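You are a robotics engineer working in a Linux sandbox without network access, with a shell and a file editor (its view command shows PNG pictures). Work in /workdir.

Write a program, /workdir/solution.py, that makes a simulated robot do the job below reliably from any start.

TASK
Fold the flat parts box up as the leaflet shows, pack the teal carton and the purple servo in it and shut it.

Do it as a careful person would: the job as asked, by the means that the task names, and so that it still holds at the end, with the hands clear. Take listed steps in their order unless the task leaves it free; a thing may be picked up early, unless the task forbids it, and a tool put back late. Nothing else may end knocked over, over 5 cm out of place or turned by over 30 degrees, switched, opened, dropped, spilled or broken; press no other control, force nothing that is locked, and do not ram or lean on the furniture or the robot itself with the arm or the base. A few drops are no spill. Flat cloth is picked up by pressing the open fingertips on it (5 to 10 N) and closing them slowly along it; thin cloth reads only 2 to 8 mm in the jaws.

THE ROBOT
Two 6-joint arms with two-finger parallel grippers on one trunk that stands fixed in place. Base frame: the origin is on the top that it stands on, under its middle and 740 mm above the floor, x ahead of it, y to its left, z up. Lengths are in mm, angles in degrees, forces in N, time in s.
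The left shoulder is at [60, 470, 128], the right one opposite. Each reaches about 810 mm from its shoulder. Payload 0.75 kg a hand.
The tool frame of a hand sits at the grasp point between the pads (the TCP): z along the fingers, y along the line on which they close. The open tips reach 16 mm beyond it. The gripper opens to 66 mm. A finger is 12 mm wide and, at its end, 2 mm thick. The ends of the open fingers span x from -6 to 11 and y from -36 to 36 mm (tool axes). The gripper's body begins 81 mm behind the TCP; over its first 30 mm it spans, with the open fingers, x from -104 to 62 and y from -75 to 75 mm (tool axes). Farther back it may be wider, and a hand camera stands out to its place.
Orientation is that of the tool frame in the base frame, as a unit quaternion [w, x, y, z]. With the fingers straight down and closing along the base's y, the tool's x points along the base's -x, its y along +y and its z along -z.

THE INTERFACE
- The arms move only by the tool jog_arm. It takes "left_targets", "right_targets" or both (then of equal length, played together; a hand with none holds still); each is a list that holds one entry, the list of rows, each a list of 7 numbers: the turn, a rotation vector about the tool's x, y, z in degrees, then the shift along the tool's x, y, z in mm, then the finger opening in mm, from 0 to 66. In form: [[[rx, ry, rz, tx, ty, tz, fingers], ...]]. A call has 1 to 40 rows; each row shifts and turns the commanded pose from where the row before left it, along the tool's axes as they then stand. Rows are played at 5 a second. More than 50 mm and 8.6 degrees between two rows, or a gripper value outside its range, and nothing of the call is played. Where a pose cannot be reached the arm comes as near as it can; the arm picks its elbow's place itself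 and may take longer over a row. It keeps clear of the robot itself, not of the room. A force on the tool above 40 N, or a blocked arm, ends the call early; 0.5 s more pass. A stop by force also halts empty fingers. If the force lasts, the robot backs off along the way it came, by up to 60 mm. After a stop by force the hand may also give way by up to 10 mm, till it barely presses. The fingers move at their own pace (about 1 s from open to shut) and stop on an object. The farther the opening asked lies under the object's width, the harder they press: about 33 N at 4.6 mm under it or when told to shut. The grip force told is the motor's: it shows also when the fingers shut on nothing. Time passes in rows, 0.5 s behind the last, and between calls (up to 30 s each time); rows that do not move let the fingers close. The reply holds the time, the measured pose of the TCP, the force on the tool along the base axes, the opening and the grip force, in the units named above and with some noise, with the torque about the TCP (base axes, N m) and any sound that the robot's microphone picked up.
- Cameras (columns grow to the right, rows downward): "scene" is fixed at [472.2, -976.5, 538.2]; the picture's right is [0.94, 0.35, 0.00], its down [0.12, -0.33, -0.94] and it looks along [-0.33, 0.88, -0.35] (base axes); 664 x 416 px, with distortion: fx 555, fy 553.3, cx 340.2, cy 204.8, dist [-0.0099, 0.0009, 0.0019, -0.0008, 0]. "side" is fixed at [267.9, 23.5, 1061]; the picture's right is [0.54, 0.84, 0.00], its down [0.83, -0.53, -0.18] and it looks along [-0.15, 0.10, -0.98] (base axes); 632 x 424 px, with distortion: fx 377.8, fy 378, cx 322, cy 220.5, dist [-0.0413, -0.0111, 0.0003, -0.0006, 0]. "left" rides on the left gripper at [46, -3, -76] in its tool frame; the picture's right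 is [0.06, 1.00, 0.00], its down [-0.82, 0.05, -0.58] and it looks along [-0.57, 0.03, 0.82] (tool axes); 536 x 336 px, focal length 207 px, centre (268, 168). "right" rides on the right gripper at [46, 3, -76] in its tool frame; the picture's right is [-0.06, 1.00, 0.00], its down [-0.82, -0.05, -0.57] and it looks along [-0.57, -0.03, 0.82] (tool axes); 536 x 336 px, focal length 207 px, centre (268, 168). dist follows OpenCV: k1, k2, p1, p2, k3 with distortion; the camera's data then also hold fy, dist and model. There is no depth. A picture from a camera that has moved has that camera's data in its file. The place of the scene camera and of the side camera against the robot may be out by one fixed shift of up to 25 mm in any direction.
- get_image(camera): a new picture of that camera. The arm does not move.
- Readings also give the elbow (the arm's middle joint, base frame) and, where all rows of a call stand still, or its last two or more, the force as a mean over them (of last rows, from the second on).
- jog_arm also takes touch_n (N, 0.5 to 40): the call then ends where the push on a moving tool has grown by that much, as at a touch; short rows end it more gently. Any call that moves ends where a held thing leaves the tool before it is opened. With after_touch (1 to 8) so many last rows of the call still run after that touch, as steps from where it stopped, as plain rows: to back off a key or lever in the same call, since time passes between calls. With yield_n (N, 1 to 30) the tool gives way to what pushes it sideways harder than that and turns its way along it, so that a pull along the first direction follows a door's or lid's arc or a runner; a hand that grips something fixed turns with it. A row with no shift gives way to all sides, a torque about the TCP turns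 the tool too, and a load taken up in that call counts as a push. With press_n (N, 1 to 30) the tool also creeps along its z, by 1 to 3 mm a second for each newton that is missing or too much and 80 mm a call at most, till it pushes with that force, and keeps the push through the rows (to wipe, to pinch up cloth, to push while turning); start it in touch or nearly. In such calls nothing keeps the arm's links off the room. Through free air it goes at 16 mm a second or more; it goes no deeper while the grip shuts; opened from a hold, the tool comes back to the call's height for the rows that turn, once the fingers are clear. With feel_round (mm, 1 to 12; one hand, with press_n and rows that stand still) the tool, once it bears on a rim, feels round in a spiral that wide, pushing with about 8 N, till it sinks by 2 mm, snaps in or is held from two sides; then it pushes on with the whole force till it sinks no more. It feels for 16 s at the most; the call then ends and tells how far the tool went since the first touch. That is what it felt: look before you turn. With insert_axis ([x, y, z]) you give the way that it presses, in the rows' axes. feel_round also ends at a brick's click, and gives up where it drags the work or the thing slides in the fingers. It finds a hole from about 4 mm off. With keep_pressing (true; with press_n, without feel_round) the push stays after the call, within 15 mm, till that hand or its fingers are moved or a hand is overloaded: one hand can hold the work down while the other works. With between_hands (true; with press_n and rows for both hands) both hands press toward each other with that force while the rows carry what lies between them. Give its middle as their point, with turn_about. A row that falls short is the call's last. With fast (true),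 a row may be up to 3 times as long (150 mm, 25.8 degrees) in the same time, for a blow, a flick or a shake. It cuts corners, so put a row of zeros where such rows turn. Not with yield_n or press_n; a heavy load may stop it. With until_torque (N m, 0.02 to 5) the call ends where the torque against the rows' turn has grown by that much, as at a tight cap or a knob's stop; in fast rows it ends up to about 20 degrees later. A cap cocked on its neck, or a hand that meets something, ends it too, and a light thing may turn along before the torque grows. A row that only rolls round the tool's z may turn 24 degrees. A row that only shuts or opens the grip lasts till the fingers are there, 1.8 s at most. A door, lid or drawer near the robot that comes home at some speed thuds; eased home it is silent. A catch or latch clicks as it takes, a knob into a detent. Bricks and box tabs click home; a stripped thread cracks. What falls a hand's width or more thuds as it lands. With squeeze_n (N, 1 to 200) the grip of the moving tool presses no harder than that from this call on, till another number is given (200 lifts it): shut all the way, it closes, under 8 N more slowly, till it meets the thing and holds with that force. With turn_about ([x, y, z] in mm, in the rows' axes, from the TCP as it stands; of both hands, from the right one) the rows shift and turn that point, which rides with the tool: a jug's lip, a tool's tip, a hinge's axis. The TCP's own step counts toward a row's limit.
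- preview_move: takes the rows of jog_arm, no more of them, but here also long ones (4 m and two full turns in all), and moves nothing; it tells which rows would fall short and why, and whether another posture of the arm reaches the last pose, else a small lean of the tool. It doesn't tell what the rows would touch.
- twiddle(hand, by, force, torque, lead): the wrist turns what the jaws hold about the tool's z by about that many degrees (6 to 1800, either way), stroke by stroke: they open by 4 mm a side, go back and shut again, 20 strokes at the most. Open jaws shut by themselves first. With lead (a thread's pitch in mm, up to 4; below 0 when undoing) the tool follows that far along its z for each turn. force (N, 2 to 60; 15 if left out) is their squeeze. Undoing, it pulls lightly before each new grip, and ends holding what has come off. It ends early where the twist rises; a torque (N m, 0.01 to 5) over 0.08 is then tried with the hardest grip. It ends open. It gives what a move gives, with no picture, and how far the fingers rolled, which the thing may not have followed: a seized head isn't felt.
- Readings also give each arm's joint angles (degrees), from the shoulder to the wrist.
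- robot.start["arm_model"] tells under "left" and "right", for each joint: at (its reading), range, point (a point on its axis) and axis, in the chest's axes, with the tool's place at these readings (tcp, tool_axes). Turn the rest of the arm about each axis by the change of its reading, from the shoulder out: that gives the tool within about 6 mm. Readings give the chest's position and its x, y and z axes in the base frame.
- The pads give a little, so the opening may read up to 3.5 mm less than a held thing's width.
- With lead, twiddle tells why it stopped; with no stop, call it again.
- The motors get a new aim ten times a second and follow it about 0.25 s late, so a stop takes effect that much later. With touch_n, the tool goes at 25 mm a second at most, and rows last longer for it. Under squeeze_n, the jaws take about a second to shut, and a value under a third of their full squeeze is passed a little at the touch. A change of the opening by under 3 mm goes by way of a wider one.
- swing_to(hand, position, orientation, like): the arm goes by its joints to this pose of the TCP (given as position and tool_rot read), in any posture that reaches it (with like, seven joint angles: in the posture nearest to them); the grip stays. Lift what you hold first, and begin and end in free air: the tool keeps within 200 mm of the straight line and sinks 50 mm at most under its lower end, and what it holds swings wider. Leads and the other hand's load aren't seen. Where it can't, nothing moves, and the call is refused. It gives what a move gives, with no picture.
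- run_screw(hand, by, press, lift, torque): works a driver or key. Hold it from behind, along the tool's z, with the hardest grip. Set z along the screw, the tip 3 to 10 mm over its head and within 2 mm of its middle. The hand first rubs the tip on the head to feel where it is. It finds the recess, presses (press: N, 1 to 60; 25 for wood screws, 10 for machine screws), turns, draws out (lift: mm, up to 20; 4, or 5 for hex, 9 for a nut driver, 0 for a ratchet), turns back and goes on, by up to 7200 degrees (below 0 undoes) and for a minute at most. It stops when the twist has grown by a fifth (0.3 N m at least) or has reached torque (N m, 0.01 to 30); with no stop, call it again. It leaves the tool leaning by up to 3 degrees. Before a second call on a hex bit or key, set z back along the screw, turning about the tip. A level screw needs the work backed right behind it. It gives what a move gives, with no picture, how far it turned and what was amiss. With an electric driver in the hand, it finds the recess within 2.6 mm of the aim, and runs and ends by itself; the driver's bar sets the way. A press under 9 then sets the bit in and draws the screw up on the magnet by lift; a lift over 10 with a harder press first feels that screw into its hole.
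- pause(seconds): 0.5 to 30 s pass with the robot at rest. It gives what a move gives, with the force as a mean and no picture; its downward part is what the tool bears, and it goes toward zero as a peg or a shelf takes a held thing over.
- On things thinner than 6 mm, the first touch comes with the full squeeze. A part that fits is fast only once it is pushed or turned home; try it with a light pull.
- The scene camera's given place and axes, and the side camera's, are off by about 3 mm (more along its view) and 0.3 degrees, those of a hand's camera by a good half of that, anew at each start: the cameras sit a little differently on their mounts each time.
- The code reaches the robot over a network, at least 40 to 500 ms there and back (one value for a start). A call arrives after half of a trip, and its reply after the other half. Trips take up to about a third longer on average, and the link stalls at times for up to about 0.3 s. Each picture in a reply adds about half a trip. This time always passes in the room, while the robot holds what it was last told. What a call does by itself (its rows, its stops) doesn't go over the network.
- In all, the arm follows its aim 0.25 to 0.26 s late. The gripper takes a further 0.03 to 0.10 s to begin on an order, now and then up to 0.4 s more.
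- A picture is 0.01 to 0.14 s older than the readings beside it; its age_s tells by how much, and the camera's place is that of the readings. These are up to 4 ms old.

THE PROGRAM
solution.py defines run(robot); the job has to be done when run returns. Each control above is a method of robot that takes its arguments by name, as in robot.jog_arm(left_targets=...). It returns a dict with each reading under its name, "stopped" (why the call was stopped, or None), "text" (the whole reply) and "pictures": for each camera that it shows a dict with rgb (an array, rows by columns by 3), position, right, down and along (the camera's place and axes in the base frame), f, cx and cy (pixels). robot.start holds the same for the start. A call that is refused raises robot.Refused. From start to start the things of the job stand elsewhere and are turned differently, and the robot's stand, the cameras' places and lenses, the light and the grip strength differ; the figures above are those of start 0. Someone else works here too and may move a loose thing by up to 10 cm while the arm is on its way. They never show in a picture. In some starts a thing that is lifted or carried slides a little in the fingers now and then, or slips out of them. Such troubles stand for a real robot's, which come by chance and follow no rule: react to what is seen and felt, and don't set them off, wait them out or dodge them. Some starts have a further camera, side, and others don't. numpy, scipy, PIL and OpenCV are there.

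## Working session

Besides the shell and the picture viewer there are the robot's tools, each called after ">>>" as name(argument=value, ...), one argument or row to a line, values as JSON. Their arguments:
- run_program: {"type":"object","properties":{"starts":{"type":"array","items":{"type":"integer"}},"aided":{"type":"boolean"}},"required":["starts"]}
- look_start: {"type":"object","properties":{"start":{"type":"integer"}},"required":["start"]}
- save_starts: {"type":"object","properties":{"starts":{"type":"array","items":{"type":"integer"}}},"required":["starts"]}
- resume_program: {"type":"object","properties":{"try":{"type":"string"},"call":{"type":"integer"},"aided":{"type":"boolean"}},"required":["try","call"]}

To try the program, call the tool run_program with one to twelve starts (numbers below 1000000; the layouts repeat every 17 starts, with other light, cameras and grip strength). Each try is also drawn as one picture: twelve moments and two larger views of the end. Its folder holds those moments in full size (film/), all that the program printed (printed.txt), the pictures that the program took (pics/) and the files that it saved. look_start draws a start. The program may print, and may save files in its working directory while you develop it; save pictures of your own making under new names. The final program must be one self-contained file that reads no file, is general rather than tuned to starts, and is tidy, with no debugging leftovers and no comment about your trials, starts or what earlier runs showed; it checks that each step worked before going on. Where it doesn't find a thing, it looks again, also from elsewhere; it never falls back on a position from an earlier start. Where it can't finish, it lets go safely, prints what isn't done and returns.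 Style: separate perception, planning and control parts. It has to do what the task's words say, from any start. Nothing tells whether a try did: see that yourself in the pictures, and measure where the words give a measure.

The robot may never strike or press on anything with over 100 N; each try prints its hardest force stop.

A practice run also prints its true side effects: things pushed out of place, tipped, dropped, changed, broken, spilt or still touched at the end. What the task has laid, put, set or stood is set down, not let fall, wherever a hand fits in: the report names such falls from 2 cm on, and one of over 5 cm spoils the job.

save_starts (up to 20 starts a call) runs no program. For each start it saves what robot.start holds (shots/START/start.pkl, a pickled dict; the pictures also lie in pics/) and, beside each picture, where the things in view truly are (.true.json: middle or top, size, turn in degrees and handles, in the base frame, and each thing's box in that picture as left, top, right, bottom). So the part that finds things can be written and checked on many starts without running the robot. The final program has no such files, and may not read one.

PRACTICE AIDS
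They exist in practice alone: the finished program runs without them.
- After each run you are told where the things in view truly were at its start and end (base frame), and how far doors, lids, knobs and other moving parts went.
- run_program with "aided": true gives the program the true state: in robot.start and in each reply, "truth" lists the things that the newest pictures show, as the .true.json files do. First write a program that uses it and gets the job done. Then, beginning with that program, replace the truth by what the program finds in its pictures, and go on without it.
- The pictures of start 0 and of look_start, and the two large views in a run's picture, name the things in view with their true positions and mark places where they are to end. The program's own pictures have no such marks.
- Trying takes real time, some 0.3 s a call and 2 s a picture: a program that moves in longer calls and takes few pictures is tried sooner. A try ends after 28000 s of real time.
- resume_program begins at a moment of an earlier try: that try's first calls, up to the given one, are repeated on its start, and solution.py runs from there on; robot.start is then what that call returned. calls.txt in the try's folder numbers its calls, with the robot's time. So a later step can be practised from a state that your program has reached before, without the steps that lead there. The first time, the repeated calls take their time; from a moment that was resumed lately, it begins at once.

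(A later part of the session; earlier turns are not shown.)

```bash
cd /workdir; ls; ls src dev; wc -l src/*.py dev/*.py; cat src/a_geometry.py src/b_model.py
```

```text
dev
pics
runs
shots
solution.py
src
start0
tmp
dev:
L
__pycache__
cam.py
dl.py
fit0.py
hook.py
kin.py
lib.py
mont.py
ops.py
ov.py
reg0.py
reg1.py
t1.py

src:
a_geometry.py
b_model.py
c_tracker.py
m_control.py
p_plan.py
   80 src/a_geometry.py
  107 src/b_model.py
  303 src/c_tracker.py
   92 src/m_control.py
  176 src/p_plan.py
   11 dev/cam.py
  111 dev/dl.py
   79 dev/fit0.py
   69 dev/hook.py
   17 dev/kin.py
   29 dev/lib.py
   14 dev/mont.py
   39 dev/ops.py
    8 dev/ov.py
   43 dev/reg0.py
   12 dev/reg1.py
   12 dev/t1.py
 1202 total
"""Fold the flat parts box, pack the teal carton and the purple servo, and shut the lid.

Parts: geometry, box model, perception, control, planning.
Lengths are in mm, angles in degrees, forces in N.
"""
from collections import namedtuple

import cv2
import numpy as np
from scipy.ndimage import gaussian_filter1d, minimum_filter1d
from scipy.spatial.transform import Rotation

# ======================================================================================
# Geometry
# ======================================================================================

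X, Y, Z = np.eye(3)
HANDS = ("left", "right")
TIP = 15.5  # from the TCP to the fingertips
OPEN = 66.0


class Unfinished(Exception):
    """A step of the job cannot be done."""


def vec(*values):
    return np.array(values, float)


def norm(v):
    return float(np.linalg.norm(v))


def unit(v):
    return np.asarray(v, float) / np.linalg.norm(v)


def sin(degrees):
    return np.sin(np.radians(degrees))


def cos(degrees):
    return np.cos(np.radians(degrees))


def wrap(degrees, period=360.0):
    return (degrees + period / 2) % period - period / 2


def turn(rotation_vector):
    """The rotation matrix of a rotation vector in degrees."""
    return cv2.Rodrigues(np.radians(np.asarray(rotation_vector, float)))[0]


def rotation_vector(matrix):
    return Rotation.from_matrix(matrix).as_rotvec(degrees=True)


class Frame(namedtuple("Frame", "axes origin")):
    """A rigid placement; calling it maps points from inside it to outside."""

    def __call__(self, points):
        return np.asarray(points, float) @ self.axes.T + self.origin

    def inside(self, points):
        return (np.asarray(points, float) - self.origin) @ self.axes

    def carry(self, inner):
        return Frame(self.axes @ inner.axes, self(inner.origin))

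    def relative(self, outer):
        return Frame(self.axes.T @ outer.axes, self.inside(outer.origin))


def tool_frame(reading, hand):
    w, x, y, z = reading[hand + "_tool_rot"]
    return Frame(Rotation.from_quat([x, y, z, w]).as_matrix(), vec(*reading[hand + "_position"]))


# ======================================================================================
# Box model
#
# Box frame: origin on the table under the middle of the floor, X to the right side,
# Y towards the lid, Z up. Outlines are those of the flat blank.
# ======================================================================================

BOARD = 3.0
SIDE_X, WALL_Y, EAR_Y = 91.5, 81.5, 78.2
WALL = 58.5
SIDE_EDGE, INNER_EDGE = 150.0, 202.0
LID_Y, FLAP_Y, WING_X = 139.5, 292.3, 86.0

# The outline starts and ends on the hinge; `cut` lists which of its edges are free.
Panel = namedtuple("Panel", "parent outward hinge outline cut")


def build_panels():
    def across(parent, sign, near, far, widths, cut):
        a, b = widths
        outline = [(-a, sign * near), (-b, sign * far), (b, sign * far), (a, sign * near)]
        return Panel(parent, sign * Y, near, outline, cut)

    panels = {"floor": across(None, 1, -WALL_Y, WALL_Y, (SIDE_X, SIDE_X), ())}
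    for s in (-1, 1):
        side = [(SIDE_X, -EAR_Y), (SIDE_EDGE, -EAR_Y), (SIDE_EDGE, EAR_Y), (SIDE_X, EAR_Y)]
        panels["side", s] = Panel("floor", s * X, SIDE_X, [(s * x, y) for x, y in side], (1,))
        for t in (-1, 1):
            ear = [(93.5, EAR_Y), (93.5, 137), (138, 137), (148.5, 117), (148.5, EAR_Y)]
            outline = [(s * x, t * y) for x, y in ear]
            panels["ear", s, t] = Panel(("side", s), t * Y, EAR_Y, outline, range(4))
    panels["front"] = across("floor", -1, WALL_Y, 140, (SIDE_X, SIDE_X), (0, 2))
    panels["top"] = across("front", -1, 140, 146.6, (88, 88), ())
    panels["inner"] = across("top", -1, 146.6, INNER_EDGE, (88, 86), range(3))
    panels["back"] = across("floor", 1, WALL_Y, LID_Y, (SIDE_X, SIDE_X), (0, 2))
    panels["lid"] = across("back", 1, LID_Y, FLAP_Y, (WING_X, WING_X), ())
    panels["flap"] = across("lid", 1, FLAP_Y, 341, (82, 71), range(3))
    for s in (-1, 1):
        wing = [(WING_X, 144), (104, 152), (123, 174), (136, 200), (136, 266), (WING_X, 284)]
        panels["wing", s] = Panel("lid", s * X, WING_X, [(s * x, y) for x, y in wing], range(5))
    return panels


PANELS = build_panels()
NAMES = list(PANELS)


def panel_frames(angles):
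    """Where each panel lies in the box frame, for a list of fold angles in NAMES order."""
    frames = {}
    for (name, panel), angle in zip(PANELS.items(), angles):
        pivot = panel.outward * panel.hinge + Z * BOARD / 2
        axes = turn(angle * vec(panel.outward[1], -panel.outward[0], 0))
        fold = Frame(axes, pivot - axes @ pivot)
        frames[name] = frames[panel.parent].carry(fold) if panel.parent else fold
    return frames


def family(name):
    """The indices of a panel and of all that hang on it."""
    members = [NAMES.index(name)]
    for child, panel in PANELS.items():
        if panel.parent == name:
            members += family(child)
    return members


def build_edges(spacing=12.0):
    """Short pieces of all creases and cut edges: middle, span, outward, panel, is-crease."""
    pieces = []
    for index, panel in enumerate(PANELS.values()):
        corners = np.array([(x, y, BOARD / 2) for x, y in panel.outline])
        lines = [(corners[i], corners[i + 1], False) for i in panel.cut]
        if panel.parent:
            lines.append((corners[-1], corners[0], True))
        for a, b, crease in lines:
            count = max(1, round(norm(b - a) / spacing))
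            outward = unit(np.cross(b - a, Z))
            outward *= np.sign(outward @ (a - corners.mean(0)))
            for i in range(count):
                pieces.append((a + (b - a) * (i + 0.5) / count, (b - a) / count, outward,
                               index, crease))
    columns = [np.array(column) for column in zip(*pieces)]
    return namedtuple("Edges", "middle span outward panel crease")(*columns)


EDGES = build_edges()


def hidden_by_panels(points, eye, frames):
    """Which points (box frame) lie behind some panel, seen from the eye."""
    hidden = np.zeros(len(points), bool)
    for name, panel in PANELS.items():
        start, ends = frames[name].inside(eye), frames[name].inside(points)
        height, heights = start[2] - BOARD / 2, ends[:, 2] - BOARD / 2
        behind = heights * np.sign(height) < -BOARD / 2 - 1
        if not behind.any():
            continue
        share = height / (height - heights[behind])
        hits = start[:2] + share[:, None] * (ends[behind, :2] - start[:2])
        corners = np.array(panel.outline)
        sides, offsets = np.roll(corners, -1, 0) - corners, hits[:, None] - corners
        cross = sides[:, 0] * offsets[..., 1] - sides[:, 1] * offsets[..., 0]
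        hidden[behind] |= (cross > 0).all(1) | (cross < 0).all(1)
    return hidden
```

```bash
cd /workdir; cat src/c_tracker.py
```

```text
# ======================================================================================
# Perception
# ======================================================================================


class Shot:
    """One picture of a hand camera, with the readings that belong to it."""

    def __init__(self, hand, picture, reading):
        self.hand = hand
        self.rgb = np.ascontiguousarray(picture["rgb"])
        self.focal, self.centre = picture["f"], vec(picture["cx"], picture["cy"])
        self.tool = tool_frame(reading, hand)
        axes = np.column_stack([picture[key] for key in ("right", "down", "along")])
        self.mount = self.tool.relative(Frame(axes, vec(*picture["position"])))
        logs = np.log(self.rgb.astype(np.float32) + 8)
        self.free = self.clear_of_fingers(reading[hand + "_gripper_width"])
        red, blue = self.rgb[..., 0].astype(float), self.rgb[..., 2]
        dark = (red < 75) & (red < 1.5 * blue + 10)
        robot = cv2.dilate(cv2.morphologyEx(dark.astype(np.uint8), cv2.MORPH_OPEN,
                                            np.ones((7, 7))), np.ones((3, 3)))
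        warm = (red > 1.15 * blue + 5) & self.free
        # Channels: brightness, greyness, usable, card-coloured.
        self.layers = np.dstack([logs[..., 1], logs[..., 2] - logs[..., 1],
                                 self.free & (robot == 0), warm]).astype(np.float32)

    def project(self, points):
        """Pixels of points given in the camera's frame."""
        return points[..., :2] / np.maximum(points[..., 2:], 1.0) * self.focal + self.centre

    def clear_of_fingers(self, opening):
        mask = np.ones(self.rgb.shape[:2], np.uint8)
        outline = [(8, -1, 17), (8, 5, 17), (17, 32, -35), (17, 150, -35), (-20, 150, -68),
                   (-20, -1, -68), (-8, -1, 17)]
        for side in (-1, 1):
            corners = np.array(outline, float) + [0, opening / 2, 0]
            pixels = self.project(self.mount.inside(corners * [1, side, 1]))
            cv2.fillPoly(mask, [np.rint(pixels).astype(np.int32)], 0)
        return mask > 0

    def sample(self, image, pixels):
        grid = np.clip(pixels - 0.5, -99, 999).astype(np.float32).reshape(len(pixels), -1, 2)
        values = cv2.remap(image, grid, None, cv2.INTER_LINEAR)
        return values.reshape(pixels.shape[:-1] + image.shape[2:])


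Match = namedtuple("Match", "pieces pixels normals scale offsets strength usable")


class Tracker:
    """Kalman filter over the box's pose, its fold angles and each hand's pose error.

    It is corrected by matching the model's creases and cut edges to a picture.
    """

    BOX = np.arange(6)  # x, y, z, pitch, roll, yaw
    ERROR = {"left": np.arange(6, 12), "right": np.arange(12, 18)}
    FOLDS = 18

    def __init__(self):
        self.state = np.zeros(self.FOLDS + len(NAMES))
        spread = [0.05] * 6 + [6, 6, 6, 2.5, 2.5, 3] * 2 + [0.05] * len(NAMES)
        self.covariance = np.diag(np.square(spread))
        self.random = np.random.default_rng(0)

    # ---- what is believed

    def box(self, state=None):
        x, y, z, pitch, roll, yaw = (self.state if state is None else state)[self.BOX]
        return Frame(turn(yaw * Z) @ turn([pitch, roll, 0]), vec(x, y, z))

    def angle(self, name):
        return self.state[self.FOLDS + NAMES.index(name)]

    def panel(self, name):
        """The frame that maps flat-blank coordinates of a panel into the box frame."""
        return panel_frames(self.state[self.FOLDS:])[name]

    def true_tool(self, hand, read, state=None):
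        error = (self.state if state is None else state)[self.ERROR[hand]]
        return Frame(turn(error[3:]) @ read.axes, read.origin + error[:3])

    def read_tool(self, hand, true):
        error = self.state[self.ERROR[hand]]
        return Frame(turn(error[3:]).T @ true.axes, true.origin - error[:3])

    def camera(self, shot, state=None):
        return self.true_tool(shot.hand, shot.tool, state).carry(shot.mount)

    # ---- what the robot's own actions change

    def assume(self, index, value, spread):
        self.state[index] = value
        self.covariance[index, :] = self.covariance[:, index] = 0
        self.covariance[index, index] = np.square(spread)

    def expect(self, name, angle, spread):
        self.assume(self.FOLDS + NAMES.index(name), angle, spread)

    def place_box(self, x, y, yaw, spread, yaw_spread):
        self.assume([0, 1, 5], (x, y, yaw), (spread, spread, yaw_spread))

    def loosen(self, index, spread):
        self.covariance[index, index] += np.square(spread)

    def loosen_box(self, spread, yaw_spread):
        self.loosen([0, 1, 5], (spread, spread, yaw_spread))

    def loosen_hand(self, hand, shift, turned):
        index = self.ERROR[hand]
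        wanted = np.repeat([2 + 0.008 * shift + 0.02 * turned, 0.4 + 0.012 * turned], 3)
        room = np.square([7, 7, 7, 2.5, 2.5, 3]) - self.covariance[index, index]
        self.covariance[index, index] += np.clip(room, 0, np.square(wanted))

    # ---- matching

    def lines(self, shot, state, pieces):
        """The chosen edge pieces in the box frame, and the camera there."""
        frames = panel_frames(state[self.FOLDS:])
        camera = self.box(state).relative(self.camera(shot, state))
        panel = EDGES.panel[pieces]
        axes = np.array([frame.axes for frame in frames.values()])[panel]
        origins = np.array([frame.origin for frame in frames.values()])[panel]
        middle, span, outward = (np.einsum("nij,nj->ni", axes, column[pieces])
                                 for column in EDGES[:3])
        middle += origins
        sight, face = camera.origin - middle, axes[:, :, 2]
        on_face = EDGES.crease[pieces] | ((sight * outward).sum(1) < 0)
        middle += face * (np.sign((sight * face).sum(1)) * on_face * BOARD / 2)[:, None]
        return middle, span, outward, camera, frames

    def match(self, shot, state, pieces, reach):
        """How much the picture looks like each piece, at offsets across it (in pixels)."""
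        middle, span, outward, camera, frames = self.lines(shot, state, pieces)
        pixels = shot.project(camera.inside(middle))
        along = shot.project(camera.inside(middle + span / 2)) - shot.project(
            camera.inside(middle - span / 2))
        length = np.linalg.norm(along, axis=1)
        normals = along[:, ::-1] * [1, -1] / (length[:, None] + 1e-9)
        gain = ((shot.project(camera.inside(middle + outward)) - pixels) * normals).sum(1)
        normals *= np.where(gain < 0, -1, 1)[:, None]
        depth = camera.inside(middle)[:, 2]
        size = vec(*shot.rgb.shape[1::-1])
        keep = (depth > 30) & (length > 2) & (np.abs(pixels - size / 2) < size / 2 + reach).all(1)
        keep[keep] = ~hidden_by_panels(middle[keep], camera.origin, frames)
        if not keep.any():
            return None
        pieces, pixels, normals, along = pieces[keep], pixels[keep], normals[keep], along[keep]
        scale = shot.focal / depth[keep]

        offsets = np.arange(-reach - 7, reach + 7.1, 0.5)
        taps = np.linspace(-0.45, 0.45, 7)
        values = shot.sample(shot.layers, pixels[:, None, None]
                             + normals[:, None, None] * offsets[:, None, None]
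                             + along[:, None, None] * taps[:, None])
        usable = minimum_filter1d(values[..., 2].min(2), 11, axis=1) > 0.5
        light, grey, _, warm = np.moveaxis(values.mean(2), -1, 0)

        def derivative(profile, width, order):
            centred = profile - profile.mean(1, keepdims=True)
            return gaussian_filter1d(centred, 2 * width, 1, order, truncate=5) * (2 * width) ** order

        thin, wide = derivative(light, 1.1, 2), derivative(light, 2.2, 2)
        step = np.abs(derivative(light, 1.2, 1))
        close = (scale > 1.2)[:, None]
        groove = np.where(close, wide, derivative(light, 1.4, 2)) - 0.35 * step
        lying = ((middle[keep, 2] < 5) & (np.abs(outward[keep, 2]) < 0.2))[:, None]
        folded = (np.abs(state[self.FOLDS + EDGES.panel[pieces]]) > 20)[:, None]
        crease = np.where(folded, np.maximum(groove / 0.025, step / 0.05), groove / 0.012)
        flat_cut = np.maximum(-derivative(grey, 1.2, 1) / 0.015, (thin - 0.35 * step) / 0.04)
        raised_cut = np.maximum(np.where(close, wide, thin) / 0.06, step / 0.09)
        strength = np.where(EDGES.crease[pieces, None], crease,
                            np.where(lying, flat_cut, raised_cut))
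        on_card = np.maximum(np.roll(warm, 8, 1), np.roll(warm, -8, 1)) > 0.5
        strength = np.tanh(strength).clip(0) * on_card * usable
        return Match(pieces, pixels, normals, scale, offsets, strength, usable)

    def jacobian(self, shot, state, found, index):
        def across(trial):
            middle, _, _, camera, _ = self.lines(shot, trial, found.pieces)
            return (shot.project(camera.inside(middle)) * found.normals).sum(1)

        here, steps = across(state), np.eye(len(state))[index] * 0.01
        return np.column_stack([(across(state + step) - here) / 0.01 for step in steps]).clip(-40, 40)

    def search_pose(self, shot, state, pieces):
        """Cross-entropy search over the box's and the hand's pose, coarse to fine."""
        index = np.r_[self.BOX, self.ERROR[shot.hand]]
        prior = self.covariance[np.ix_(index, index)]
        information = np.linalg.inv(prior)
        state = state.copy()
        for reach, share in ((32, 1.5), (20, 0.4), (10, 0.08), (5, 0.01)):
            found = self.match(shot, state, pieces, reach)
            if found is None:
                break
            jacobian = self.jacobian(shot, state, found, index)
            expected = np.median(np.sqrt(((jacobian @ prior) * jacobian).sum(1) * share))
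            mean, spread = np.zeros(len(index)), prior * share
            rows = np.arange(len(jacobian))
            evidence = found.strength - 0.15 * found.usable
            for k in range(7):
                width = max(0.5, min(expected / 3, reach / 7) * 0.75 ** k)
                smooth = gaussian_filter1d(evidence, 2 * width, 1) * np.sqrt(width + 0.5)
                trials = mean + self.random.standard_normal((1200, len(index))) @ np.linalg.cholesky(spread).T
                trials[0] = mean
                columns = np.rint((trials @ jacobian.T - found.offsets[0]) * 2).astype(int)
                away = trials + (state - self.state)[index]
                scores = smooth[rows, columns.clip(0, len(found.offsets) - 1)].sum(1)
                scores -= 0.25 * ((away @ information) * away).sum(1)
                best = trials[np.argsort(-scores)[:60]]
                mean, spread = best.mean(0), np.cov(best.T) * 1.3 + prior * 1e-5
            state[index] += mean
        return state

    @staticmethod
    def peaks(found, slack=0.0):
        """For each piece: the offset and strength of its best match nearby, and if it shows."""
        tolerance = (1.0 + 1.2 * found.scale + slack)[:, None]
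        weighted = found.strength * np.exp(-0.5 * (found.offsets / tolerance) ** 2)
        columns = weighted.argmax(1)
        return found.offsets[columns], weighted.max(1), found.usable[:, len(found.offsets) // 2]

    def evidence(self, shot, state, pieces):
        found = self.match(shot, state, pieces, 4)
        if found is None:
            return 0.0, 0
        _, strength, shows = self.peaks(found)
        return float((strength - 0.42)[shows].sum()), int(shows.sum())

    def fold_evidence(self, shot, name, angles, state=None):
        """How well a panel's cut edges match the picture at each of these fold angles."""
        trial = (self.state if state is None else state).copy()
        members = family(name)
        own_hinge = EDGES.crease & (EDGES.panel == members[0])
        pieces = np.flatnonzero(np.isin(EDGES.panel, members) & ~own_hinge)
        scores = []
        for angle in angles:
            trial[self.FOLDS + members[0]] = angle
            scores.append(self.evidence(shot, trial, pieces)[0])
        return np.array(scores)

    def search_folds(self, shot, state, names):
        state = state.copy()
        for name in names:
            index = self.FOLDS + NAMES.index(name)
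            spread = np.sqrt(self.covariance[index, index])
            step = 1.0 if name in ("back", "lid", "front") else 2.0
            angles = self.state[index] + step * np.arange(-int(3 * spread / step), 3 * spread / step)
            scores = self.fold_evidence(shot, name, angles, state)
            state[index] = angles[np.argmax(scores - 0.4 * ((angles - self.state[index]) / spread) ** 2)]
        return state

    def refine(self, shot, state):
        """Iterated Kalman correction from the pieces that match; the filter stays as it is."""
        everything, covariance = np.arange(len(EDGES.panel)), self.covariance
        index = np.r_[self.BOX, self.ERROR[shot.hand], self.FOLDS + 1:len(state)]
        for slack in (1.0, 0.0):
            found = self.match(shot, state, everything, 6)
            if found is None:
                break
            offsets, strength, _ = self.peaks(found, slack)
            good = strength > 0.35
            if good.sum() < 6:
                break
            jacobian = np.zeros((good.sum(), len(state)))
            jacobian[:, index] = self.jacobian(shot, state, found, index)[good]
            noise = np.diag(((0.8 + 1.2 * found.scale[good]) / strength[good]) ** 2)
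            cross = self.covariance @ jacobian.T
            gain = np.linalg.solve(jacobian @ cross + noise, cross.T).T
            state = self.state + gain @ (offsets[good] + jacobian @ (state - self.state))
            covariance = self.covariance - gain @ cross.T
        return state, (covariance + covariance.T) / 2

    def fit(self, shot):
        """The best explanation of a picture: its score, pieces in view, state and covariance."""
        spreads = np.sqrt(np.diag(self.covariance))[self.FOLDS:]
        unsure = [name for name, spread in zip(NAMES, spreads) if spread > 2.5]
        swinging = [member for name in unsure for member in family(name)]
        own_hinge = EDGES.crease & np.isin(
            EDGES.panel, [NAMES.index(name) for name in unsure
                          if NAMES.index(PANELS[name].parent) not in swinging])
        state = self.search_pose(shot, self.state,
                                 np.flatnonzero(~np.isin(EDGES.panel, swinging) | own_hinge))
        state, covariance = self.refine(shot, self.search_folds(shot, state, unsure))
        score, count = self.evidence(shot, state, np.arange(len(EDGES.panel)))
        return score, count, state, covariance

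    def correct(self, shot):
        """Take in a picture; tells whether the box was recognised in it."""
        best = None
        for _ in range(3):
            result = self.fit(shot)
            best = result if best is None or result[0] > best[0] else best
            if best[0] > 0.2 * best[1] and best[1] >= 20:
                break
        score, count, state, covariance = best
        self.quality = (score, count)
        if count < 15 or score < 0.08 * count:
            return False
        self.state, self.covariance = state, covariance
        return True
```

```bash
cd /workdir; cat src/m_control.py src/p_plan.py
```

```text
# ======================================================================================
# Control
# ======================================================================================

# A true tool frame in the base frame and a finger opening; None keeps the one before.
Pose = namedtuple("Pose", "frame opening", defaults=(None, None))
STILL = Pose()


class Arms:
    """Moves the hands to true poses, allowing for the errors that the tracker has seen."""

    def __init__(self, robot, tracker, reading):
        self.robot, self.tracker, self.reading = robot, tracker, reading
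        self.aim = {hand: tool_frame(reading, hand) for hand in HANDS}
        self.asked = {hand: OPEN for hand in HANDS}
        self.last_shot = dict(self.aim)

    def tool(self, hand):
        return self.tracker.true_tool(hand, tool_frame(self.reading, hand))

    def goal(self, hand):
        return self.tracker.true_tool(hand, self.aim[hand])

    def opening(self, hand):
        return self.reading[hand + "_gripper_width"]

    def force(self, hand):
        return vec(*self.reading[hand + "_ft_force"])

    def rows(self, hand, poses, step, turn_step):
        """Rows that lead through the poses, and the aim and opening at their end."""
        here, opening, rows = self.aim[hand], self.asked[hand], []
        for pose in poses:
            there = here if pose.frame is None else self.tracker.read_tool(hand, pose.frame)
            wanted = opening if pose.opening is None else float(np.clip(pose.opening, 0, OPEN))
            shift, twist = there.origin - here.origin, rotation_vector(here.axes.T @ there.axes)
            count = int(max(1, np.ceil(norm(shift) / step), np.ceil(norm(twist) / turn_step)))
            for i in range(count):
                axes = here.axes @ turn(twist * i / count)
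                rows.append([*map(float, twist / count), *map(float, shift @ axes / count), wanted])
            here, opening = there, wanted
        return rows, here, opening

    def move(self, hand, poses, step=40.0, turn_step=8.0, free=False, **options):
        """Play the poses; tells whether the hand was neither stopped nor held short."""
        rows, aim, self.asked[hand] = self.rows(hand, poses, step, turn_step)
        for first in range(0, len(rows), 40):
            self.reading = self.robot.jog_arm(**{hand + "_targets": [rows[first:first + 40]]},
                                              **options)
            if self.reading["stopped"] or "out of reach" in self.reading["text"]:
                self.aim[hand] = tool_frame(self.reading, hand)
                return False
        lag = tool_frame(self.reading, hand).origin - aim.origin
        if "press_n" in options:
            axis = aim.axes @ options["insert_axis"]
            aim = Frame(aim.axes, aim.origin + axis * (lag @ axis + 4))
        elif free:
            aim = Frame(aim.axes, aim.origin + 0.4 * lag)
        self.aim[hand] = aim
        return True

    def settle(self, hand, pose, tolerance=2.5):
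        """Go to a pose in free air and take out what the soft joints leave of the way."""
        done = self.move(hand, [pose], step=25)
        for _ in range(2):
            lag = self.tool(hand).origin - pose.frame.origin
            if not done or norm(lag) < tolerance:
                break
            self.aim[hand] = Frame(self.aim[hand].axes, self.aim[hand].origin + 0.8 * lag)
            done = self.move(hand, [pose])
        return done

    def press(self, hand, newtons, poses, direction=-Z, **options):
        axis = self.goal(hand).axes.T @ unit(direction)
        return self.move(hand, poses, press_n=newtons, insert_axis=list(map(float, axis)), **options)

    def shifted(self, hand, shift, opening=None):
        goal = self.goal(hand)
        return Pose(Frame(goal.axes, goal.origin + shift), opening)

    def wait(self, seconds):
        self.reading = self.robot.pause(seconds=seconds)

    def shot(self, hand):
        now, before = tool_frame(self.reading, hand), self.last_shot[hand]
        self.tracker.loosen_hand(hand, norm(now.origin - before.origin),
                                 norm(rotation_vector(now.axes.T @ before.axes)))
        self.last_shot[hand] = now
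        return Shot(hand, self.robot.get_image(camera=hand)["pictures"][hand], self.reading)


# ======================================================================================
# Planning
# ======================================================================================


class Job:
    """The steps of the job. The near hand is on the lid's side of the box, the far hand
    on the side of the front wall."""

    def __init__(self, robot, reading):
        self.tracker = Tracker()
        self.arms = Arms(robot, self.tracker, reading)
        self.near, self.far = HANDS
        self.lane = 1.0  # the sign of y on the near hand's half of the table

    # ---- poses in the box frame

    def axes(self, hand, lean_x=0.0, lean_y=0.0, roll=0.0):
        """Tool axes whose body leans towards +X and +Y; unrolled, it closes along X."""
        home = 1 if hand == self.near else -1
        upright = np.column_stack([home * Y, home * X, -Z])
        return turn([-lean_y, lean_x, 0]) @ turn(roll * Z) @ upright

    def at(self, tip, axes, opening, towards=None, frame=None):
        """The pose that has the fingertips at a point of the box frame: their middle, or
        the one finger that lies in the direction `towards`."""
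        finger = 0 if towards is None else np.sign(axes[:, 1] @ towards)
        tool = Frame(axes, np.asarray(tip, float) - axes @ vec(0, finger * opening / 2, TIP))
        return Pose((frame or self.tracker.box()).carry(tool), opening)

    def tip(self, hand, towards=None):
        tool = self.tracker.box().relative(self.arms.tool(hand))
        finger = 0 if towards is None else np.sign(tool.axes[:, 1] @ towards)
        return tool(vec(0, finger * self.arms.opening(hand) / 2, TIP))

    # ---- common moves

    def look(self, hand):
        shot = self.arms.shot(hand)
        return self.tracker.correct(shot)

    def travel(self, hand, pose, height=130.0):
        """Up, across and down to a pose."""
        here, there = self.arms.goal(hand), pose.frame
        height = max(height, there.origin[2])
        path = []
        if here.origin[2] < height - 5:
            path.append(Pose(Frame(here.axes, vec(*here.origin[:2], height))))
        path.append(Pose(Frame(there.axes, vec(*there.origin[:2], height)), pose.opening))
        return self.arms.move(hand, path + [pose, STILL], step=48, free=True)

    def lift(self, hand, height=130.0, opening=None):
        rise = max(0.0, height - self.arms.goal(hand).origin[2])
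        self.arms.move(hand, [self.arms.shifted(hand, Z * min(rise, 20)),
                              self.arms.shifted(hand, Z * rise, opening)], step=25, free=True)

    def park(self, hand):
        """Back to the hand's own end of the box, out of the other's way."""
        home = 1 if hand == self.near else -1
        self.travel(hand, self.at((0, 150 if home > 0 else -230, 150), self.axes(hand, 0, home * 10), OPEN))

    def hold(self, hand, x, y, lean_x=0.0, lean_y=0.0, opening=0.0, newtons=15):
        """Press the blank to the table and keep it so."""
        axes = self.axes(hand, lean_x, lean_y)
        self.travel(hand, self.at((x, y, 70), axes, OPEN))
        self.look(hand)
        self.arms.move(hand, [self.at((x, y, 50), axes, opening), self.at((x, y, 16), axes, opening)], step=20)
        self.arms.press(hand, newtons, [STILL] * 9, keep_pressing=True)
        self.tracker.loosen_box(6, 1.5)

    def slide_box(self, hand, goal, yaw, spot, lean_y=0.0):
        """Drag the box over the table under two open fingertips."""
        axes = self.axes(hand, 0, lean_y)
        for attempt in range(4):
            self.travel(hand, self.at((*spot, 100), axes, OPEN), height=100)
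            self.look(hand)
            box = self.tracker.box()
            swing = wrap(yaw - self.tracker.state[5])
            if norm(box.origin[:2] - goal) < 8 and abs(swing) < 3:
                return
            self.arms.settle(hand, self.at((*spot, 12), axes, OPEN), tolerance=4)
            start = self.arms.goal(hand)
            target = Frame(turn((yaw + np.clip(2 * swing, -6, 6)) * Z), vec(*goal, 0)).carry(box.relative(start))
            shift = target.origin - start.origin
            target = Frame(target.axes, target.origin + shift * min(1.0, 9 / max(norm(shift), 1)))
            self.arms.press(hand, 8, [STILL] * 5 + [Pose(target)], step=8, turn_step=2)
            self.arms.aim[hand] = Frame(self.arms.aim[hand].axes, tool_frame(self.arms.reading, hand).origin)
            self.tracker.place_box(*goal, yaw - swing * 0.3, 8, 2 + abs(swing) * 0.3)
            self.lift(hand, 100)

    # ---- folding

    def pick_up_edge(self, hand, beside, inward, push):
        """Raise the edge of a panel that lies flat: a fingertip on the table bears against
        it and rises slowly, so that the pad takes it along."""
        arms, inward = self.arms, self.tracker.box().axes @ inward
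        arms.settle(hand, beside)
        arms.press(hand, 4, [STILL] * 8)
        arms.move(hand, [arms.shifted(hand, inward * push), STILL], step=4)
        arms.move(hand, [arms.shifted(hand, inward * (push_on) + Z * rise)
                         for push_on, rise in ((2, 6), (14, 26), (24, 38))], step=2)

    def fold_side(self, s):
        hand, name, y = self.near, ("side", s), -40

        def finger(x, z, lean=8, opening=OPEN):
            return self.at((s * x, y, z), self.axes(hand, s * lean), opening, s * X)

        def on_side(angle, lean, opening):
            return finger(SIDE_X + 44 * cos(angle) + 1.5 * sin(angle), 1.5 + 44 * sin(angle), lean, opening)

        for attempt in range(4):
            self.travel(hand, finger(SIDE_EDGE + 6, 30), height=100)
            self.look(hand)
            self.pick_up_edge(hand, finger(SIDE_EDGE + 6, 7), -s * X, 14 + 4 * attempt)
            self.tracker.loosen_box(5, 2)
            self.tracker.expect(name, 35, 13)
            self.look(hand)
            if self.tracker.angle(name) > 15:
                break
            self.tracker.expect(name, 0, 1)
        else:
            raise Unfinished("a side could not be lifted")
        self.arms.move(hand, [on_side(75, 15, 56), on_side(90, 20, 44), on_side(105, 25, 32),
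                              on_side(120, 25, 22), on_side(134, 25, 20), on_side(148, 25, 20)], step=8)
        self.arms.wait(4)
        self.arms.move(hand, [on_side(110, 25, 20), on_side(80, 25, 24), finger(125, 55, 20, 40),
                              finger(135, 100, 15)], step=20)
        self.tracker.loosen_box(3, 1)
        self.tracker.expect(name, 80, 4)
        self.look(hand)

    def fold_ear(self, s, t, gap=24):
        hand, name = self.near if t > 0 else self.far, ("ear", s, t)
        lean_y = 8 if t > 0 else -14

        def finger(x, y, opening, z=34):
            return self.at((s * x, t * y, z), self.axes(hand, 0, lean_y), opening, -s * X)

        self.travel(hand, finger(70, 112, OPEN, 85))
        self.look(hand)
        self.arms.move(hand, [finger(116, 112, 4, 85), STILL, STILL])
        self.arms.settle(hand, finger(116, 112, 4))
        self.arms.move(hand, [finger(100, 116, 4), finger(78, 111, 30), finger(63, 95, 46),
                              finger(59, 78, 46), finger(62, 62, 42), finger(68, 52, 35),
                              finger(102 - gap, 52, gap)], step=8)
        self.arms.wait(3)
        self.arms.move(hand, [finger(64, 56, 44), finger(56, 80, 54), finger(56, 92, 54),
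                              finger(56, 100, OPEN, 100), STILL], step=20)
        self.tracker.loosen_box(2, 1)
        self.tracker.expect(name, 85, 10)
        self.tracker.expect(("side", s), 80, 3)
        self.look(hand)

    def prepare(self):
        self.slide_box(self.near, vec(145, self.lane * 195), 90 - self.lane * 90, (0, 40))

    def fold_sides(self):
        self.park(self.near)
        self.hold(self.far, 0, -62, lean_y=-28, opening=OPEN, newtons=22)
        for s in (-1, 1):
            self.fold_side(s)
            self.park(self.near)

    def fold_back_ears(self):
        for s in (-1, 1):
            self.fold_ear(s, 1)

    def fold_front_ears(self):
        self.lift(self.far)
        self.park(self.far)
        self.hold(self.near, 0, 45, lean_y=30)
        for s in (-1, 1):
            self.fold_ear(s, -1)
```

```bash
cd /workdir; cat dev/hook.py dev/lib.py dev/L dev/ov.py; cat solution.py
```

```text
exec(open('/workdir/dev/lib.py').read())
import builtins,copy
_lf=open('log.txt','a')
def log(*a): builtins.print(*a,file=_lf,flush=True)
def ii(v): return '('+' '.join('%.0f'%a for a in v)+')'
class Counter:
    def __init__(s,r,n=0): s.r=r; s.n=n; s.last=None; s.Refused=r.Refused; s.start=r.start
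    def __getattr__(s,k):
        f=getattr(s.r,k)
        def g(**kw):
            s.n+=1; s.last=f(**kw); return s.last
        return g
G={'job':None,'k':0,'shot':None}
_move=Arms.move
def move(self,hand,poses,**kw):
    ok=_move(self,hand,poses,**kw); r=self.reading; j=G['job']
    fr=sys._getframe(1)
    while fr.f_code.co_name in("press",): fr=fr.f_back
    who=fr.f_code.co_name+str(fr.f_lineno)
    extra=[l[:110] for l in r['text'].split('\n') if not l.startswith(('time','left_','right_','chest','left joints','right joints','stopped in','stops so far'))]
    quiet=fr.f_code.co_name in('travel','settle','lift')
    if not quiet or not ok or extra:
        B=j.tracker.box(); lag=(tool_frame(r,hand).origin-self.aim[hand].origin)@B.axes
        log(f"#{self.robot.n} {who} {'N' if hand==j.near else 'F'} {ii(j.tip(hand))} lag{ii(lag)} F{ii(self.force(hand)@B.axes)} g{self.opening(hand):.0f}", '' if ok else 'q'+ii(np.array(r[hand+'_joint angles'])[[0,1,3,4,5,6]]),(r['stopped'] or '')[:70],*extra)
    return ok
Arms.move=move
_shot=Arms.shot
def shot(self,hand):
    s=_shot(self,hand); G['k']+=1; r=self.robot.last; s.truth=r.get('truth'); s.k=G['k']
    pickle.dump(dict(cam=hand,pic=r['pictures'][hand],truth=s.truth,r={k:v for k,v in self.reading.items() if k not in('pictures','text')},prior=(self.tracker.state.copy(),self.tracker.covariance.copy())),open(f"shot{G['k']:03d}.pkl",'wb'))
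    return s
Arms.shot=shot
_correct=Tracker.correct
def correct(self,s,*a,**k):
    ok=_correct(self,s,*a,**k); b,ang=truth_of(s.truth); st=self.state
    cv2.imwrite(f"ov{s.k:03d}.jpg",overlay(self,s))
    old=G.setdefault('ang',{}); txt=[]
    for n in NAMES[1:]:
        e=self.angle(n); t=ang.get(n)
        if t is None:
            if abs(e-old.get(n,0))>2.5: txt.append(f"{short(n)}~{e:.0f}"); old[n]=e
        elif abs(t-old.get(n,0))>2.5 or abs(t-e)>4: txt.append(f"{short(n)}={t:.0f}/{e:.0f}"); old[n]=t
    log(f"  L{s.k}{s.hand[0]} {'' if ok else 'LOST'} {self.quality[0]:.0f}/{self.quality[1]} {ii(st[[0,1,5]])}",('T'+ii([*b['centre'][:2],b['yaw']])+(f" tilt{b['tilt']}" if b['tilt'] else '')) if b else '',*txt)
    return ok
Tracker.correct=correct
def peek(j,*cams):
    for c in cams:
        r=j.arms.robot.get_image(camera=c); b,ang=truth_of(r.get('truth'))
        log('  peek',c,b and (ii([*b['centre'],b['yaw']]),b['tilt']),*[f"{short(n)}={t:.0f}" for n,t in ang.items() if abs(t)>1])
def begin(robot,resume=None):
    if resume:
        d=pickle.load(open(glob.glob('/workdir/runs/'+resume[0]+'*')[0]+f'/state_{resume[1]}.pkl','rb'))
        c=Counter(robot,d['n']); r=c.pause(seconds=.5); j=Job(c,r); j.__dict__.update(d['job'])
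        j.tracker.state,j.tracker.covariance=d['T']; j.arms.asked=d['asked']
        for h in HANDS: j.arms.aim[h]=Frame(*d['aim'][h])
    else:
        c=Counter(robot); j=Job(c,robot.start)
    G['job']=j; return j
def from_truth(j):
    b,_=truth_of(j.arms.robot.start['truth']); j.tracker.place_box(*b['centre'][:2],b['yaw'],4,2)
    j.lane=np.sign(b['centre'][1]); j.near,j.far=HANDS if j.lane>0 else HANDS[::-1]
    j.travel(j.far,Pose(Frame(j.tracker.box().axes@j.axes(j.far),vec(200,-j.lane*200,260))),height=260)
def stages(j,*names):
    for n in names:
        a=j.arms; log(f"== {n} call {a.robot.n} t{a.reading['time']:.0f}")
        pickle.dump(dict(n=a.robot.n,job={k:v for k,v in j.__dict__.items() if k not in('arms','tracker')},T=(j.tracker.state,j.tracker.covariance),asked=a.asked,aim={h:tuple(a.aim[h]) for h in HANDS}),open(f'state_{n}.pkl','wb'))
        if n=='end': break
        try: getattr(j,n)()
        except Unfinished as e: log('UNFINISHED',e); break
import glob,pickle,sys,time,os
os.environ['OPENBLAS_NUM_THREADS']='1'
exec(compile(''.join(open(f).read() for f in sorted(glob.glob('/workdir/src/[a-z]_*.py'))),'/workdir/tmp/built.py','exec'))
open('/workdir/tmp/built.py','w').write(''.join(open(f).read() for f in sorted(glob.glob('/workdir/src/[a-z]_*.py'))))
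np.set_printoptions(precision=1,suppress=True,linewidth=200)
TN={'front wall':'front','wall top':'top','inner wall':'inner','back wall':'back','lid':'lid','lid flap':'flap'}
for s_,w_ in((-1,'left'),(1,'right')):
    TN[w_+' side']=('side',s_); TN[w_+' lid wing']=('wing',s_); TN[w_+' front ear']=('ear',s_,-1); TN[w_+' back ear']=('ear',s_,1)
def short(n): return n if isinstance(n,str) else n[0][0]+''.join('+' if a>0 else '-' for a in n[1:])
def truth_of(tr):
    b=None; a={}
    for t in tr or []:
        n=t['name'].replace('flat parts box','').strip()
        if n=='': b=t
        elif n in TN: a[TN[n]]=t['now']
    return b,a
def overlay(T,shot,state=None,k=2):
    st=T.state if state is None else state
    im=cv2.resize(shot.rgb[...,::-1],None,fx=k,fy=k); f=T.match(shot,st,np.arange(len(EDGES.panel)),4)
    cs,_=cv2.findContours(cv2.resize((~shot.free).astype(np.uint8),None,fx=k,fy=k),cv2.RETR_LIST,cv2.CHAIN_APPROX_SIMPLE); cv2.drawContours(im,cs,-1,(255,128,0),1)
    if f:
        o,s,v=T.peaks(f)
        for p,a,b in zip(f.pixels,s,v):
            if b: cv2.circle(im,tuple((p*k).astype(int)),3,(0,200,0) if a>.42 else(0,0,255),-1)
    return im
def sheet(ims,cols=3,W=600,name='/workdir/tmp/m.png'):
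    ims=[cv2.resize(a,(W,int(W*ims[0].shape[0]/ims[0].shape[1])),interpolation=cv2.INTER_AREA) for a in ims]
    while len(ims)%cols: ims.append(ims[0]*0)
    cv2.imwrite(name,np.vstack([np.hstack(ims[i:i+cols]) for i in range(0,len(ims),cols)]))
#!/bin/bash
n=$(ls -d /workdir/runs/* | tail -1 | sed 's/.*runs\///; s/_.*//')
for r in /workdir/runs/${1:-$n}_*; do echo $r; sed 's/  */ /g; s/\[ /[/g' $r/log.txt | cut -c1-${W:-230}; tail -1 $r/calls.txt; done
import sys,glob,cv2,numpy as np
run=sorted(glob.glob('/workdir/runs/%s*'%sys.argv[1]))[-1]; cols=int(sys.argv[3]) if len(sys.argv)>3 else 3; W=int(sys.argv[4]) if len(sys.argv)>4 else 520
ims=[]
for k in sys.argv[2].split(','):
    f=f'{run}/ov{int(k):03d}.jpg' if k.isdigit() else sorted(glob.glob(f'{run}/film/*'))[int(k[1:])] if k[0]=='f' else sorted(glob.glob(f'{run}/pics/*{"scene" if k[0]=="s" else "side"}.png'))[int(k[1:])]
    a=cv2.resize(cv2.imread(f),(W,int(W*.627)),interpolation=cv2.INTER_AREA); cv2.putText(a,k,(5,20),0,.6,(0,255,255),2); ims.append(a)
while len(ims)%cols: ims.append(ims[0]*0)
cv2.imwrite('/workdir/tmp/m.png',np.vstack([np.hstack(ims[i:i+cols]) for i in range(0,len(ims),cols)]))
exec(open('/workdir/dev/hook.py').read())
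def run(robot):
    j=begin(robot); from_truth(j)
    stages(j,'prepare','fold_sides','fold_back_ears','fold_front_ears','end'); peek(j,'scene')
```

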